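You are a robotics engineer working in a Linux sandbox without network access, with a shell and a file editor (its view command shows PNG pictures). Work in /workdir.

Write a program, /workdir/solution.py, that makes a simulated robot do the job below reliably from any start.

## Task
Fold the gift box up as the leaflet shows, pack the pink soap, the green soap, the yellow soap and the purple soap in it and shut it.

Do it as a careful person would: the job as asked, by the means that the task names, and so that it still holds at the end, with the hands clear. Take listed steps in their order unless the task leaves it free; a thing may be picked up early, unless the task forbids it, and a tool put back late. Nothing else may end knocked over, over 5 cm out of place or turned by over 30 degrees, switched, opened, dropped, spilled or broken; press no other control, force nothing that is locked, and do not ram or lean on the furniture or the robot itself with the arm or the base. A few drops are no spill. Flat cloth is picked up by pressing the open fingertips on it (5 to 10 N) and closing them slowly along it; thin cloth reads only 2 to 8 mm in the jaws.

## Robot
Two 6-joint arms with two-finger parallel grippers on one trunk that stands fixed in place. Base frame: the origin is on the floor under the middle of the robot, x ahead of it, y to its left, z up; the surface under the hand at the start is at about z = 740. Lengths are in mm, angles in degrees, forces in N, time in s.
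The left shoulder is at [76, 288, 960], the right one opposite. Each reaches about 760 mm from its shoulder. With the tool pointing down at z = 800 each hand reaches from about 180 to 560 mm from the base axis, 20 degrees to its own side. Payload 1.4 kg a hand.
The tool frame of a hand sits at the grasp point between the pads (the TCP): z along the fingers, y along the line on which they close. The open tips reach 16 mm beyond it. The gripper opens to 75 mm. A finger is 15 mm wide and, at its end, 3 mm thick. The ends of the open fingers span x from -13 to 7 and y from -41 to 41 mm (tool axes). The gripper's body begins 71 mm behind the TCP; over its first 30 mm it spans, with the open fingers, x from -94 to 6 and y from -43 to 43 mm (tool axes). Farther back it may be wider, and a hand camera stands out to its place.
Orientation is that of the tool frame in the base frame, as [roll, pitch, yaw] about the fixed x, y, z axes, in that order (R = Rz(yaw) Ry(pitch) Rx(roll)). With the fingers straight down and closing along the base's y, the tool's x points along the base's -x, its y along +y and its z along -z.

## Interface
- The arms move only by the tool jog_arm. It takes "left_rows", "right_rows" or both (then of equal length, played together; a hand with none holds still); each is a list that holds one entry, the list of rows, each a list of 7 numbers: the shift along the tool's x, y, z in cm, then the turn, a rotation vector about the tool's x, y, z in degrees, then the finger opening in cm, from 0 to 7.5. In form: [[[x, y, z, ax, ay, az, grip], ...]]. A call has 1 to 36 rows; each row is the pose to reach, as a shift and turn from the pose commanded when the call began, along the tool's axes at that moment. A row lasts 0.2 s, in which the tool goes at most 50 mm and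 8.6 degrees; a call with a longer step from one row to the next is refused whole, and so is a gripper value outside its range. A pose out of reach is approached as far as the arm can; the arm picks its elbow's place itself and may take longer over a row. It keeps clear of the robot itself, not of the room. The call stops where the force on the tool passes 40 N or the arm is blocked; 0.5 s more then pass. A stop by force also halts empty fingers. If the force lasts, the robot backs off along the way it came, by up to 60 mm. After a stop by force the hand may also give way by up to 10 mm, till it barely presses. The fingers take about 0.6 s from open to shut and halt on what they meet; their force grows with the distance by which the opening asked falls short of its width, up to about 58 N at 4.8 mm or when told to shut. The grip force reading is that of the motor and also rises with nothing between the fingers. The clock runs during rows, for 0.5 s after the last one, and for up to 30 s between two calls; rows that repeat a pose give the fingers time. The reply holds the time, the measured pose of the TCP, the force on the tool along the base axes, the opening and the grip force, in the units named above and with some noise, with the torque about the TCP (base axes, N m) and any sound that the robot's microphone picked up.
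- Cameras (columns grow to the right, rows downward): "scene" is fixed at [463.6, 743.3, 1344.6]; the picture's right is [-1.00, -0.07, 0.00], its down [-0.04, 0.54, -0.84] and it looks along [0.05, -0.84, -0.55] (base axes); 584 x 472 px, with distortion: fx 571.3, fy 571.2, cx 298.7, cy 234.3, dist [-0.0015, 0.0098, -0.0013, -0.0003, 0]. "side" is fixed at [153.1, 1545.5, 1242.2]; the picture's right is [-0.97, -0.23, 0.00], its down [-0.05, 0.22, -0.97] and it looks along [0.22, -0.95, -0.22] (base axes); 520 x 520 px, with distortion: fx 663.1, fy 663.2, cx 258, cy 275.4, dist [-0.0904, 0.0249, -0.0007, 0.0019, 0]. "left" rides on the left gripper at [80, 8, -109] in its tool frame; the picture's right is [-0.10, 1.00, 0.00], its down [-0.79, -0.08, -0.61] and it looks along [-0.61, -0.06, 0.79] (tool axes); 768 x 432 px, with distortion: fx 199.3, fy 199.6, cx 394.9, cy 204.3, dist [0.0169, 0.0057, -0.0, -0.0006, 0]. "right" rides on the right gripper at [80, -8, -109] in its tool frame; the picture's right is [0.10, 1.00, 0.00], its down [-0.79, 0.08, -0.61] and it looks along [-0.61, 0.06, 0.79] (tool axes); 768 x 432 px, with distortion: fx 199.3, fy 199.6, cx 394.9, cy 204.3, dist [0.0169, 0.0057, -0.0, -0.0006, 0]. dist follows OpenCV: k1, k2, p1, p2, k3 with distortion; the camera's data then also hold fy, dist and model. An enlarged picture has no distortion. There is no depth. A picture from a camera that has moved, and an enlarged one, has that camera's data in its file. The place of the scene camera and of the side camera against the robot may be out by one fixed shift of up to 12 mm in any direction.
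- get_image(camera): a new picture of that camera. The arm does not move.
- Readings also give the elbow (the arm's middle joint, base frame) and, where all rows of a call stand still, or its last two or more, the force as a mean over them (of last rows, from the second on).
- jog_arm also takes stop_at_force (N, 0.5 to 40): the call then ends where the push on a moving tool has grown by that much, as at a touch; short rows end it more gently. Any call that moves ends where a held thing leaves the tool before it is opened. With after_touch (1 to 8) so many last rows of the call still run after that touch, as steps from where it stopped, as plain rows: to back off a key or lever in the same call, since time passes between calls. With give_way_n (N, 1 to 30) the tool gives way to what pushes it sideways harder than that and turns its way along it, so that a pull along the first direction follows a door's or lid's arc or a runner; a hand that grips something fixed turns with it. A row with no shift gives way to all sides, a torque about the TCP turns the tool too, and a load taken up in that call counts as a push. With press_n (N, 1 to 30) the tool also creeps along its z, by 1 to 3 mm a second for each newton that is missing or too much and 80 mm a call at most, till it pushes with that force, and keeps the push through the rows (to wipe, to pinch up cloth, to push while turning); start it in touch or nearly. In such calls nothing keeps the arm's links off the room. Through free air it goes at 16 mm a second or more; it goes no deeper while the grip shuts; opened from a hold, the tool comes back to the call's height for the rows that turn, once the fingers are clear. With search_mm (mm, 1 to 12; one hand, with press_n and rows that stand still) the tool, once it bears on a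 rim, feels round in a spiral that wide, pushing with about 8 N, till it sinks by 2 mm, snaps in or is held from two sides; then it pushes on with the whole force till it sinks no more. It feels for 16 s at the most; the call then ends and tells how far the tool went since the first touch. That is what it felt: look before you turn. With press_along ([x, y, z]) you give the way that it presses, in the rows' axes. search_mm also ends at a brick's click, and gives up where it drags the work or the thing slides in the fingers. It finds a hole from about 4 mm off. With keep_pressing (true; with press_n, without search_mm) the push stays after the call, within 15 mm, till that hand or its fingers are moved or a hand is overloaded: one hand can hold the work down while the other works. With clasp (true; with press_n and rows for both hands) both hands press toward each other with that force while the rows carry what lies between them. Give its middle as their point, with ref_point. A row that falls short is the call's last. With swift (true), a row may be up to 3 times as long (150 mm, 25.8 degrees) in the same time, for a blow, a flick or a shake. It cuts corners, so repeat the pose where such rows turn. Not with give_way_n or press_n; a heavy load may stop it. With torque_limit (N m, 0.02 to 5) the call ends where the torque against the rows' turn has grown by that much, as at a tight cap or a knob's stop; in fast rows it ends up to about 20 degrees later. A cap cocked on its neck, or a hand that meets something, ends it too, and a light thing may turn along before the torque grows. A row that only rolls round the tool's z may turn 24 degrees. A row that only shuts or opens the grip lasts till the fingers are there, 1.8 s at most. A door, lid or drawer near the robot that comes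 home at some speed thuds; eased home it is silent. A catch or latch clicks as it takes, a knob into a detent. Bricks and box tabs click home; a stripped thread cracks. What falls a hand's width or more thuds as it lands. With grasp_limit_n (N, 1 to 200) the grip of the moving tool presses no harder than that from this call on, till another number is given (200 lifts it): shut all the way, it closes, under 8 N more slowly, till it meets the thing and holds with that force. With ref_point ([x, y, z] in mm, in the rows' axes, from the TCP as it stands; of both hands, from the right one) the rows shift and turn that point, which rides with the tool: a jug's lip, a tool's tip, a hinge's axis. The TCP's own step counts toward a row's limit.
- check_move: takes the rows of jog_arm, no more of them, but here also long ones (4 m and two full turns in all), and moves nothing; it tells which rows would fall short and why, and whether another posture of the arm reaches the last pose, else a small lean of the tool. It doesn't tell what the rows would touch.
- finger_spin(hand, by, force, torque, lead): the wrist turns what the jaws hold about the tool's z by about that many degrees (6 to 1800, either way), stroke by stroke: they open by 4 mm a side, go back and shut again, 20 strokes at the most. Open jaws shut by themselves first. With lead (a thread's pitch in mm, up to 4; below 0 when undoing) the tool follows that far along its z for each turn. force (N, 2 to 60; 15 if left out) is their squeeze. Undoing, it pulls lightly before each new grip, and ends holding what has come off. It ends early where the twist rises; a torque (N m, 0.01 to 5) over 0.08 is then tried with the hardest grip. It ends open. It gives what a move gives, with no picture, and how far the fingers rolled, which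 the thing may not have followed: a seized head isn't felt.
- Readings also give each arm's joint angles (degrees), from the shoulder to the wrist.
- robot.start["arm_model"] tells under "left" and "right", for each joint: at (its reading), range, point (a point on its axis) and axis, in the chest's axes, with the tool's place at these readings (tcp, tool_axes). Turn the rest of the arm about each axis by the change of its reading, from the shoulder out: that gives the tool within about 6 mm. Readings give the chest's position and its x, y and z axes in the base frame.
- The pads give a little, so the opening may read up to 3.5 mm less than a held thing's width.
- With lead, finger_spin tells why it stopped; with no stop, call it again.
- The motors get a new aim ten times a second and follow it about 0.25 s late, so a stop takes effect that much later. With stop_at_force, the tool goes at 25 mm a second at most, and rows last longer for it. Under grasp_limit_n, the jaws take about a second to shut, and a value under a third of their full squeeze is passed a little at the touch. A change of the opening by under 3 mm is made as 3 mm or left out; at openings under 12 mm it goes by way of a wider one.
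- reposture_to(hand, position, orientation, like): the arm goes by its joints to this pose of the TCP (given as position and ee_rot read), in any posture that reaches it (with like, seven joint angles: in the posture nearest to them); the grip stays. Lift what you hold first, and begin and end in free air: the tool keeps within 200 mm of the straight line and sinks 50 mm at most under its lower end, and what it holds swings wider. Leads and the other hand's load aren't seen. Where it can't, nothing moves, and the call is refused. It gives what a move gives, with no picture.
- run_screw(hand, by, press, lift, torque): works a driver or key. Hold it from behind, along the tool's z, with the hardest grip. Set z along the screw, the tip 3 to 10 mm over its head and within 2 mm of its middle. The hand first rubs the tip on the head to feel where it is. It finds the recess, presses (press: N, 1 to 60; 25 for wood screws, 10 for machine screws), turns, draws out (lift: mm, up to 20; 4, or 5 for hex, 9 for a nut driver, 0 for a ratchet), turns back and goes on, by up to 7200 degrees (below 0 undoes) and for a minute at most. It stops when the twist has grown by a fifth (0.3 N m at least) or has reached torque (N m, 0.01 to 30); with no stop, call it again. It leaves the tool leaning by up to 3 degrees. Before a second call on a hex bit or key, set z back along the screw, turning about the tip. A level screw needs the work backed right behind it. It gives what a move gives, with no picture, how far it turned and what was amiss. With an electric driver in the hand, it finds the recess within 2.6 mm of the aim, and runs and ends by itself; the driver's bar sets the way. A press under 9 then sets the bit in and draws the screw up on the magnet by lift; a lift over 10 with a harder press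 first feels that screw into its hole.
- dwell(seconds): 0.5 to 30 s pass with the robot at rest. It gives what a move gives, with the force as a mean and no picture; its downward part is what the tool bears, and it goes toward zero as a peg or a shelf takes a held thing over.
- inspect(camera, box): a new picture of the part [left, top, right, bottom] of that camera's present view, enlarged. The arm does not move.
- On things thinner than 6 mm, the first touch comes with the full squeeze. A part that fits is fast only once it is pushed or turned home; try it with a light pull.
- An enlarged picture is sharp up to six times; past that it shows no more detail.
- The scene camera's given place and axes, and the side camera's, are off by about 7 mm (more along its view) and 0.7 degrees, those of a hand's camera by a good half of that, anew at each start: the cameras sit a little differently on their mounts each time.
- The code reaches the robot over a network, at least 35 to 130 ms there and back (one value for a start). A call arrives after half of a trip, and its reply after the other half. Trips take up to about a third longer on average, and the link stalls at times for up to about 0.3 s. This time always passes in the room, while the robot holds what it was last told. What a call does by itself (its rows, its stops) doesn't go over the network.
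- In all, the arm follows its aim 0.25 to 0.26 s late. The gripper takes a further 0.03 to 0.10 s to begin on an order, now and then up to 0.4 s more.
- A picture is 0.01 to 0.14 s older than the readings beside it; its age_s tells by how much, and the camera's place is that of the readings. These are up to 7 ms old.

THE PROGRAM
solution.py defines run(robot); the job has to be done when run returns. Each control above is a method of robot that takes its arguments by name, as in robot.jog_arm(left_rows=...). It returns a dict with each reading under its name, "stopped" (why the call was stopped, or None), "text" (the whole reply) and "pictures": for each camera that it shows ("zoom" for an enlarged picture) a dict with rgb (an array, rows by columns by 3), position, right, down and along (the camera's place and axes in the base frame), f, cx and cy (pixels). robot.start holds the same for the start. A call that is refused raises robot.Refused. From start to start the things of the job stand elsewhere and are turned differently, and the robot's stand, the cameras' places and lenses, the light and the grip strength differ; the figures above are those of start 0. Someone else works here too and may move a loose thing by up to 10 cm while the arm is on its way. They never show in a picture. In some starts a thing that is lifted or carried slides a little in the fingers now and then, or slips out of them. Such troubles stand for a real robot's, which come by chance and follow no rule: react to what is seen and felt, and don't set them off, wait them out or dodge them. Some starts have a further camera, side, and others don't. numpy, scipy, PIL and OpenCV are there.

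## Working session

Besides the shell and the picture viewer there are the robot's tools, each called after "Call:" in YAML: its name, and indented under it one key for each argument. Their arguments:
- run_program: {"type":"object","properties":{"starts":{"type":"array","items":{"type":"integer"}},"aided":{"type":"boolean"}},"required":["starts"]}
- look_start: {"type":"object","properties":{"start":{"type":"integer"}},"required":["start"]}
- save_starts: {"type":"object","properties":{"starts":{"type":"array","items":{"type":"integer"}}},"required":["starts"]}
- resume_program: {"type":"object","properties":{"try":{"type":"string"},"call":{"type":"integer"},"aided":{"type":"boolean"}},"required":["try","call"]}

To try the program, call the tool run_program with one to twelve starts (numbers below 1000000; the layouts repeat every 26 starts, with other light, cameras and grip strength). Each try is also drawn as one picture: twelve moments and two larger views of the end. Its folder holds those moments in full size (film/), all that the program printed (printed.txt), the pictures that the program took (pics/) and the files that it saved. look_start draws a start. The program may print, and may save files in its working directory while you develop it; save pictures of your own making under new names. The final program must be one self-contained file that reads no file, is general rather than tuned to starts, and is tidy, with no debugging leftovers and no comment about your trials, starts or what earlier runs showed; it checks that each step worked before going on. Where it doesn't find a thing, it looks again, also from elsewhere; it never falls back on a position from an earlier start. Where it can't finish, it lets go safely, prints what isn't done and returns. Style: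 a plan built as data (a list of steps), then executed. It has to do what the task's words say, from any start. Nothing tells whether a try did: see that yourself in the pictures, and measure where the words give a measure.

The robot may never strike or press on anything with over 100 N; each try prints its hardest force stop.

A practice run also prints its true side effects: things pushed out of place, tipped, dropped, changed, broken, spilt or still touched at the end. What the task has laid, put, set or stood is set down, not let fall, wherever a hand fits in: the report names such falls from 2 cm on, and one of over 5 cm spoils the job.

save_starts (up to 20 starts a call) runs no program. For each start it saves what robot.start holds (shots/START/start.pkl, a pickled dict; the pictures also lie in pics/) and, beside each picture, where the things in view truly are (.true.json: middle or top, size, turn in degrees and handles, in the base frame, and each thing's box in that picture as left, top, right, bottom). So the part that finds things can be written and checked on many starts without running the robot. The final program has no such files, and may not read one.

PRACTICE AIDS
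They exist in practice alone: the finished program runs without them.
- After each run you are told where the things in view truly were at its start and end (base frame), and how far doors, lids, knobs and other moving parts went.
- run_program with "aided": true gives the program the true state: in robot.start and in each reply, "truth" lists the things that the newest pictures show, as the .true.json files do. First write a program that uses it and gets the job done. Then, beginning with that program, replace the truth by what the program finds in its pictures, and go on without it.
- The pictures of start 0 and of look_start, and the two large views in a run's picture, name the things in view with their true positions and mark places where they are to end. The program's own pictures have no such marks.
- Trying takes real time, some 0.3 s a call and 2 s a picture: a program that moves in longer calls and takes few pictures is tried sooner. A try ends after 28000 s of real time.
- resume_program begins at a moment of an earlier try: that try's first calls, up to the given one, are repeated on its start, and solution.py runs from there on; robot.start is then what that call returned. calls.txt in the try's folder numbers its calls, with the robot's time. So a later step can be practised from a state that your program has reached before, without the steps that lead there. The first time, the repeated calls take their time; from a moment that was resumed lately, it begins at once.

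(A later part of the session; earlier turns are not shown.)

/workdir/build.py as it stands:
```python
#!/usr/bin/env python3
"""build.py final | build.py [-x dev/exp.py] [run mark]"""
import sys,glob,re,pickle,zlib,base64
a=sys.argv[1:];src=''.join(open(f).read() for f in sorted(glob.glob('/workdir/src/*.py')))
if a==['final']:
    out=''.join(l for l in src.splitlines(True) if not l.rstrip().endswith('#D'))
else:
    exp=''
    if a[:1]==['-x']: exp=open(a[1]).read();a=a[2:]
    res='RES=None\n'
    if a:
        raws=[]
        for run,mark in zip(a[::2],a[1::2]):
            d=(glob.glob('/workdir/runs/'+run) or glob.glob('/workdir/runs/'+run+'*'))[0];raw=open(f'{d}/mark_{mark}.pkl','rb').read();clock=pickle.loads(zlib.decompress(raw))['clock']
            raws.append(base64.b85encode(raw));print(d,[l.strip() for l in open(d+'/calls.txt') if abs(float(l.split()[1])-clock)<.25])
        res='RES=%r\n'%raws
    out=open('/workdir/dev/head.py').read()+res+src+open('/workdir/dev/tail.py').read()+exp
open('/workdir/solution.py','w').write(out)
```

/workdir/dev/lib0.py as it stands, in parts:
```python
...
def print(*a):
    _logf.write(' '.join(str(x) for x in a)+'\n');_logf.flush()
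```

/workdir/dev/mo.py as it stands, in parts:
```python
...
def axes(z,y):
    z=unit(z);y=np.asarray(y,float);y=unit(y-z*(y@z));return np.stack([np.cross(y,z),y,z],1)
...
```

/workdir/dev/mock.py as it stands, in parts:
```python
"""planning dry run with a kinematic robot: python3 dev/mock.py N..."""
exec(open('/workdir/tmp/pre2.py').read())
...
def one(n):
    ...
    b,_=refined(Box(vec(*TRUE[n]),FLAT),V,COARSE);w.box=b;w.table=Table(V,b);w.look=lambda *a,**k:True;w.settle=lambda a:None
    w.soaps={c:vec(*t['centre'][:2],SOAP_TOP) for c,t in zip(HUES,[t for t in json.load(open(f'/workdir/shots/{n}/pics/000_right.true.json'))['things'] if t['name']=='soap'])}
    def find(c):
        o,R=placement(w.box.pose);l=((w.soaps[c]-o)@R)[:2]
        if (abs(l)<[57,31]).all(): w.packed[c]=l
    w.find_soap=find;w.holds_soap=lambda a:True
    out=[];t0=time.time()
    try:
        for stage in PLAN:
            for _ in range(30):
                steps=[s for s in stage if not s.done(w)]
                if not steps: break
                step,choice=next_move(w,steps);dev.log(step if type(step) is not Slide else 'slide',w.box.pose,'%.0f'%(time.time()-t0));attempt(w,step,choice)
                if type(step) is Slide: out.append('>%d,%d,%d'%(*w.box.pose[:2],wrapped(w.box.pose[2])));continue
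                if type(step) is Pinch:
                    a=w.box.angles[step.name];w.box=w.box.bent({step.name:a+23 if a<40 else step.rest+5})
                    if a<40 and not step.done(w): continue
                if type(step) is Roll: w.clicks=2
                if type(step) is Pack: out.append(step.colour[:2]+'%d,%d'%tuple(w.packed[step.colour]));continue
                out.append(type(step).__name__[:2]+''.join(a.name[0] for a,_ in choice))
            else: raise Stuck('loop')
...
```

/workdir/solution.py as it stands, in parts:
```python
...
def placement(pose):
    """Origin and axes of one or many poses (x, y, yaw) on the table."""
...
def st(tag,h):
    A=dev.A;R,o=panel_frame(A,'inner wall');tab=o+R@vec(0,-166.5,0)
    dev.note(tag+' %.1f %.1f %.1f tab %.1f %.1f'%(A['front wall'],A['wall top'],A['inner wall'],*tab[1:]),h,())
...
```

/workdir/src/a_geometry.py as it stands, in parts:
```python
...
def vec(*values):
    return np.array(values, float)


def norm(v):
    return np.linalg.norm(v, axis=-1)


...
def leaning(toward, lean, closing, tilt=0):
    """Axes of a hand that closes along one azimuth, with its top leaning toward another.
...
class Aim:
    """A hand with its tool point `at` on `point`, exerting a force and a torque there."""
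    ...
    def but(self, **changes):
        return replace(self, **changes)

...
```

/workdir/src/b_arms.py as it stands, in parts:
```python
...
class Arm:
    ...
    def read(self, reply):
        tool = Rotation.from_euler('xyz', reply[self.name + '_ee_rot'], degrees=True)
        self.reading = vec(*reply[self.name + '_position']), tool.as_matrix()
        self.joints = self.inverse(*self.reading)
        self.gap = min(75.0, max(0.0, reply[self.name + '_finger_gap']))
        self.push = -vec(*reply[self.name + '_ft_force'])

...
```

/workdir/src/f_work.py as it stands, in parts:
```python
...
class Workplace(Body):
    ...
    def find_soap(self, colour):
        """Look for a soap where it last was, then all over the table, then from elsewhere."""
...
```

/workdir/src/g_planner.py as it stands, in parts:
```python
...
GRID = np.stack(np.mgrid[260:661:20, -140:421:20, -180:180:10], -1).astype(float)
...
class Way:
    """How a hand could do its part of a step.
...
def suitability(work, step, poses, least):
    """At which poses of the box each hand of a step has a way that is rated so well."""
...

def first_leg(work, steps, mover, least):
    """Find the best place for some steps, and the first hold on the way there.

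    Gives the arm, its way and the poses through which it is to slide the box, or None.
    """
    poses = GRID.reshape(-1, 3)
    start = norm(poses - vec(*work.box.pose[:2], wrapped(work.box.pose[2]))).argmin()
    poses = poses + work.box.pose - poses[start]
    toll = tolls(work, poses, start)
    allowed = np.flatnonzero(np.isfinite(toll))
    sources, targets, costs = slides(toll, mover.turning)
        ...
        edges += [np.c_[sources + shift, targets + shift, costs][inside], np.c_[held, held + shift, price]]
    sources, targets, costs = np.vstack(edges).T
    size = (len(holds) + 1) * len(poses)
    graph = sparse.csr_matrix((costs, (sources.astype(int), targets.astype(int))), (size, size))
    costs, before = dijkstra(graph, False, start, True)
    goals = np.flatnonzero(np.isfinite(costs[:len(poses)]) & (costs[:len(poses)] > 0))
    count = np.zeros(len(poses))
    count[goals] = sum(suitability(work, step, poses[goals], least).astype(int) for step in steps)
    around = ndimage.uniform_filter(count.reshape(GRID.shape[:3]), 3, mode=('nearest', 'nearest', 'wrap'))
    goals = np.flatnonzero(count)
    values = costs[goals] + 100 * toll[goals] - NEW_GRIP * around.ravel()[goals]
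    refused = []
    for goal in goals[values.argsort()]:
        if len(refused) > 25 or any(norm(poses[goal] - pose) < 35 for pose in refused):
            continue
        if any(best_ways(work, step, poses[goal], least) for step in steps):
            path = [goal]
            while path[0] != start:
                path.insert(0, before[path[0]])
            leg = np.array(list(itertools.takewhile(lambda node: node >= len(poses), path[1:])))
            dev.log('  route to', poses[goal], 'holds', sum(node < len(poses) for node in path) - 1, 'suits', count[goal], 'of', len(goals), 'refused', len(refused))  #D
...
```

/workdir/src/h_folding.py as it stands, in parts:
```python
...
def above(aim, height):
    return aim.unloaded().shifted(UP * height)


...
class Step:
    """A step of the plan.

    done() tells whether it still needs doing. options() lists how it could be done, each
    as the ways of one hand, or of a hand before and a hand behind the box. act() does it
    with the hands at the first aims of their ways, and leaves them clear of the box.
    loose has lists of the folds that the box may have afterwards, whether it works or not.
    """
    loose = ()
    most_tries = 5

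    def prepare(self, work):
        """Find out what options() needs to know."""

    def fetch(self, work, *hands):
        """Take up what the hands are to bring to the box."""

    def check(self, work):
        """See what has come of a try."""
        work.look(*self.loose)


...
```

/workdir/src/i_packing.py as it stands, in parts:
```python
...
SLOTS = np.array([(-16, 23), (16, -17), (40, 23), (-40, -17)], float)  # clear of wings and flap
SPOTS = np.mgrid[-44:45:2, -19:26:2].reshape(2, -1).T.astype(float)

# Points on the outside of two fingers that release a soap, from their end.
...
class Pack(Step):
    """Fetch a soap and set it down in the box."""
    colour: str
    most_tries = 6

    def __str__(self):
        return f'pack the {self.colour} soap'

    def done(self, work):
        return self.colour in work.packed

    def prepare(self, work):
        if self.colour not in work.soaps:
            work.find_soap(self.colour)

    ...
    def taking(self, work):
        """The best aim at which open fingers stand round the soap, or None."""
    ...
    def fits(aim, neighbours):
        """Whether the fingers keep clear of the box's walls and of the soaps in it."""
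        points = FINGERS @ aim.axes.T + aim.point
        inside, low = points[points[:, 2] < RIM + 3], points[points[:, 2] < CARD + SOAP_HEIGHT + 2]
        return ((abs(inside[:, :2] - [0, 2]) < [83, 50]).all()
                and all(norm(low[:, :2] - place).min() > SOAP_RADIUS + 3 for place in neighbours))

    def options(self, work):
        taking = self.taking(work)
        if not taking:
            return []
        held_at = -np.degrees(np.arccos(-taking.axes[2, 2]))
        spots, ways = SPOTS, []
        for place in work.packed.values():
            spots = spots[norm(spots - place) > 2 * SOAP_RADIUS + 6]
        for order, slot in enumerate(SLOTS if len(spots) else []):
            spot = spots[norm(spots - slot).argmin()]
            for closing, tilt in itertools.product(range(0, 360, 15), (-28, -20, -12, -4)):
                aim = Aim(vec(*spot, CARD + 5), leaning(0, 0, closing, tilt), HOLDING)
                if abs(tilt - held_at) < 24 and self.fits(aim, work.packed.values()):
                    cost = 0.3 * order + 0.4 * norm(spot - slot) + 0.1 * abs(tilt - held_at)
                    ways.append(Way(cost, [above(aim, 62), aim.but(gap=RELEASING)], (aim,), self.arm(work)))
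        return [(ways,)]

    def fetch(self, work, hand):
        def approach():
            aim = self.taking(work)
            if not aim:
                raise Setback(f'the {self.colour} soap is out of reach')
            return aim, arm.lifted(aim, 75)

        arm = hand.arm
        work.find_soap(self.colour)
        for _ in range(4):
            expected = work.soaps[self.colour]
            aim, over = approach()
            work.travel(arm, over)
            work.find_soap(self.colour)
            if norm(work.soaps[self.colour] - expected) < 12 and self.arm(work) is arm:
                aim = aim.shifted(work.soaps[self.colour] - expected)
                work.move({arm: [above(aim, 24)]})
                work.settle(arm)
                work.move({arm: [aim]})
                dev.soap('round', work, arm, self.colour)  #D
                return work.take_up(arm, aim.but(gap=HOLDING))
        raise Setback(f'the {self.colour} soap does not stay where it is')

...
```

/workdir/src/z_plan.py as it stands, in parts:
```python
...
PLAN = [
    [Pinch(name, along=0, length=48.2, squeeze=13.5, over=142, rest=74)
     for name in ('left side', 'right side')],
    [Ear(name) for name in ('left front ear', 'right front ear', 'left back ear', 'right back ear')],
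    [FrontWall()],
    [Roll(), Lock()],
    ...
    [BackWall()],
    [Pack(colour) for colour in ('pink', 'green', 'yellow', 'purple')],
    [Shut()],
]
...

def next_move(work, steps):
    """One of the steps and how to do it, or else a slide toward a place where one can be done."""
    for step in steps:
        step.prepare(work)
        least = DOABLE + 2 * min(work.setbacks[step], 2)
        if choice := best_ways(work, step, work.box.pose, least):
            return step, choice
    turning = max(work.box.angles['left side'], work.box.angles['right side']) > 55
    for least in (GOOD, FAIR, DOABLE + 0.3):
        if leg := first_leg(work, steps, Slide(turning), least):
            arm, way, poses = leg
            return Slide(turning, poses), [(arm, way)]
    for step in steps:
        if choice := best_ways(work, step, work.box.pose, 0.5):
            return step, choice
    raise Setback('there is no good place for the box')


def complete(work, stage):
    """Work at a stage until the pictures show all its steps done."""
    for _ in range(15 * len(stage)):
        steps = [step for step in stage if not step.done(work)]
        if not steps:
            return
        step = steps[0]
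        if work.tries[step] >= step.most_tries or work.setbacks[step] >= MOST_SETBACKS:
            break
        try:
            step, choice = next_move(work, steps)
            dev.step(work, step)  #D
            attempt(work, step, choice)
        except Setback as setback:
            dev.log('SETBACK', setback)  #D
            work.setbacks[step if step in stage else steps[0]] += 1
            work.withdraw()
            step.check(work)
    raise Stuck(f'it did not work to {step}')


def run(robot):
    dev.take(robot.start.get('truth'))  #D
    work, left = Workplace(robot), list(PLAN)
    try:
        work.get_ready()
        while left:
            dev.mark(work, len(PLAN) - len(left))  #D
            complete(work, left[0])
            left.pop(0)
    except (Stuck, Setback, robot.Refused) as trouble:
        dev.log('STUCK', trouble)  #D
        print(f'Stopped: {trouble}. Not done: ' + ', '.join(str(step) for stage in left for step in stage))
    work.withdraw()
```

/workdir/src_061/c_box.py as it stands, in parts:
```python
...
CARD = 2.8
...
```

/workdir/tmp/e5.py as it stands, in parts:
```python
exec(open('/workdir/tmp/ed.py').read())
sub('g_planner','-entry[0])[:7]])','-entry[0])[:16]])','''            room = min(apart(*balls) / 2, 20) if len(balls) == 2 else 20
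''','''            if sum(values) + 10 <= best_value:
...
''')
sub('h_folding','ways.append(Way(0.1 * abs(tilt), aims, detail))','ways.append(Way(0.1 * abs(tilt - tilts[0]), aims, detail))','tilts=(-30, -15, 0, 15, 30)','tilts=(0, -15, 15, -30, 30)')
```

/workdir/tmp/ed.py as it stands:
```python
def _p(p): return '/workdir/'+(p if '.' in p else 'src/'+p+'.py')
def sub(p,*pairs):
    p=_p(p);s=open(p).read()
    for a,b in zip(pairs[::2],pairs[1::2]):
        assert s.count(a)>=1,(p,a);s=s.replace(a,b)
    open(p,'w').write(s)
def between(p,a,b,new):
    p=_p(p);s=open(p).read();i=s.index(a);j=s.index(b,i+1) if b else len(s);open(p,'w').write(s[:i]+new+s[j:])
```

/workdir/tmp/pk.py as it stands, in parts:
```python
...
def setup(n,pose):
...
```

```bash
cd /workdir && cat tmp/mockall.out; python3 - <<'E'
exec(open('tmp/ed.py').read())
between('i_packing','SLOTS = ','SPOTS = ','')
sub('i_packing','''    """Fetch a soap and set it down in the box."""
    colour: str
    most_tries = 6
''','''    """Fetch a soap and set it down in the box, on the free spot nearest to its slot."""
    colour: str
    slot: tuple
    in_turn = True
''','.T.astype(float)\n','.T.astype(float)  # clear of the wings and the flap\n')
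between('i_packing','        taking = self.taking(work)\n','    def fetch','''        spots, taking = SPOTS, self.taking(work)
        for place in work.packed.values():
            spots = spots[norm(spots - place) > 2 * SOAP_RADIUS + 6]
        if not taking or not len(spots):
            return []
        spot, ways = spots[norm(spots - self.slot).argmin()], []
        for closing, tilt in itertools.product(range(0, 360, 15), (28, 20, 12, 4)):
            aim = Aim(vec(*spot, CARD + 5), leaning(0, 0, closing, -tilt), HOLDING)
            askew = abs(tilt - np.degrees(np.arccos(-taking.axes[2, 2])))
            if askew < 24 and self.fits(aim, work.packed.values()):
                ways.append(Way(0.15 * askew, [above(aim, 62), aim.but(gap=RELEASING)], (aim,), self.arm(work)))
        return [(ways,)]

''')
sub('h_folding','''    loose = ()
    most_tries = 5
''','''    loose = ()
    most_tries = 5
    in_turn = False  # whether the later steps of its stage have to wait for it
''')
sub('g_planner','''def first_leg(work, steps, mover, least):
    """Find the best place for some steps, and the first hold on the way there.
''','''def first_leg(work, steps, later, mover, least):
    """Find the best place for one of some steps and for later ones, and the first hold on the way.
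''','''    around = ndimage.uniform_filter(count.reshape(GRID.shape[:3]), 3, mode=('nearest', 'nearest', 'wrap'))
    goals = np.flatnonzero(count)
''','''    goals = np.flatnonzero(count)
    count[goals] += sum(0.7 * suitability(work, step, poses[goals], least) for step in later)
    around = ndimage.uniform_filter(count.reshape(GRID.shape[:3]), 3, mode=('nearest', 'nearest', 'wrap'))
''')
sub('z_plan',"""    [Pack(colour) for colour in ('pink', 'green', 'yellow', 'purple')],
""","""    [Pack('pink', (-40, -17)), Pack('green', (-16, 23)), Pack('yellow', (16, -17)), Pack('purple', (40, 23))],
""",'''def next_move(work, steps):''','''def next_move(work, steps, later):''','''    for step in steps:
        step.prepare(work)
        least =''','''    if steps[0].in_turn:
        steps, later = steps[:1], steps[1:] + later
    for step in steps:
        step.prepare(work)
        least =''','''    turning = max(''','''    for step in later:
        step.prepare(work)
    turning = max(''','first_leg(work, steps, Slide','first_leg(work, steps, later, Slide','def complete(work, stage):','def complete(work, stage, next_stage=()):',
'next_move(work, steps)\n','next_move(work, steps, list(next_stage))\n','complete(work, left[0])','complete(work, *left[:2])')
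sub('dev/mock.py','for stage in PLAN:','for stage,later in zip(PLAN,PLAN[1:]+[[]]):','next_move(w,steps)','next_move(w,steps,later)')
E
./mockall 2 5 14 17 1 11 13 21; sort -n tmp/mock.txt | cut -c1-330
```

```text
0:6 1:8 2:9 3:7 4:8 5:10 6:8 7:7 8:5 9:7 10:6 11:12 12:6 13:6 14:11 15:7 16:12 17:11 18:10 19:8 20:7 21:10 22:9 23:7 24:6 25:7 1:5 2:6 5:7 11:9 13:7 14:6 17:6 21:5 1 (432, 251, 0) Pil >432,214,129 Pil Ealr Ealr Ealr >332,234,0 Earl Frrl >372,74,-20 Rorl Lol Pil >492,154,59 Pil Pil >372,94,9 Barl pi-40,-17 gr-16,22 ye16,-16 pu39,23 Shrl | 36s cpu 781s robot
2 (391, 85, -64) Pil >403,204,136 Pil Ealr Ealr Ealr >443,224,-173 Ealr >403,224,26 Frrl >383,24,-13 Rorl Lor Pil >503,64,56 Pil Pil >403,44,16 Barl pi-40,-16 gr-16,23 ye16,-17 pu40,23 Shrl | 35s cpu 809s robot
5 (440, 179, -9) Pil >441,191,120 Pil Ealr Ealr >421,111,20 Earl Earl Frrl >421,111,-39 >401,151,-139 Rolr Lol >281,251,-109 Pil Pil >401,331,160 Pil Balr >341,111,0 pi-39,-17 gr-15,22 ye16,-17 pu40,22 Shrl | 45s cpu 815s robot
11 (577, 180, 41) >477,182,41 Pil >457,182,81 Pil >457,182,-18 Earl Earl Earl >437,182,-48 Earl Frrl >417,202,-128 Rolr Lol >517,282,171 >597,282,91 Pil Pil >497,122,21 Pil Barl >417,82,1 pi-39,-17 gr-16,23 ye15,-16 pu40,22 Shrl | 44s cpu 812s robot
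13 (454, 32, 5) >421,143,5 Pil >421,203,135 Pil Ealr Ealr Ealr >441,83,175 Ealr Frlr >421,83,-144 Rolr Lol >501,63,135 Pir Pir >501,263,135 Pil Balr >361,123,5 pi-40,-17 gr-16,22 ye16,-17 pu40,23 Shrl | 43s cpu 825s robot
14 (505, 203, 132) >431,198,132 Pil >391,198,-47 Pil Earl Earl Earl >471,158,-17 Earl Frrl >391,178,-127 Rolr Lol >331,278,-97 Pil Pil >371,158,2 Pil Barl pi-39,-17 gr-15,22 ye15,-16 pu39,23 Shrl | 31s cpu 766s robot
17 (481, 248, 95) Pil >403,216,-45 Pil Earl Earl Earl >463,196,-5 Earl >463,236,-25 Frrl >403,216,-125 Rolr Lol >323,296,-95 Pil Pil >343,136,-5 Pil Barl pi-39,-16 gr-15,23 ye16,-16 pu39,23 Shrl | 36s cpu 784s robot
21 (415, 97, -96) Pil >419,205,133 Pil Ealr Ealr Ealr >479,205,173 Ealr >439,125,-146 Frlr Rolr Lol >279,265,-96 Pil Pil >339,125,-6 Pil Barl pi-39,-16 gr-15,22 ye15,-16 pu39,22 Shrl | 29s cpu 786s robot
```

```bash
cd /workdir && python3 - <<'E'
exec(open('tmp/ed.py').read())
between('f_work','        last = self.soaps.get(','            places = [','''        in_box = placement(self.box.pose)[0]
        last = self.soaps.get(colour, in_box)
        for attempt, target in enumerate([last, in_box, *tiles[::2]]):
''')
E
cat > tmp/t_find.py <<'E'
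exec(open('/workdir/tmp/pk.py').read().split("if __name__")[0])
w=setup(0,(450,130,0));st=w.robot.start
def inspect(camera,box):
    p=st['pictures'][camera];l,t,r,b=box;k=min(4,768/(r-l));im=cv2.resize(p['rgb'][t:b,l:r],None,fx=k,fy=k,interpolation=cv2.INTER_CUBIC);inspect.n+=1
    return {'pictures':{'zoom':{**p,'rgb':im,'f':p['f']*k,'cx':(p['cx']-l+.5)*k-.5,'cy':(p['cy']-t+.5)*k-.5}}}
inspect.n=0;w.robot.inspect=inspect;T=w.soaps;w.soaps={}
for c in HUES: w.find_soap(c);print(c,w.soaps[c]-T[c],inspect.n,w.packed)
E
python3 tmp/t_find.py && ./build.py && python3 -m pyflakes solution.py 2>/dev/null | head; cp -r src src_065
```

```text
pink [ 1. -5.  0.] 36 {}
green [ 2. -2.  0.] 39 {}
yellow [3. 1. 0.] 42 {}
purple [2. 5. 0.] 45 {}
```

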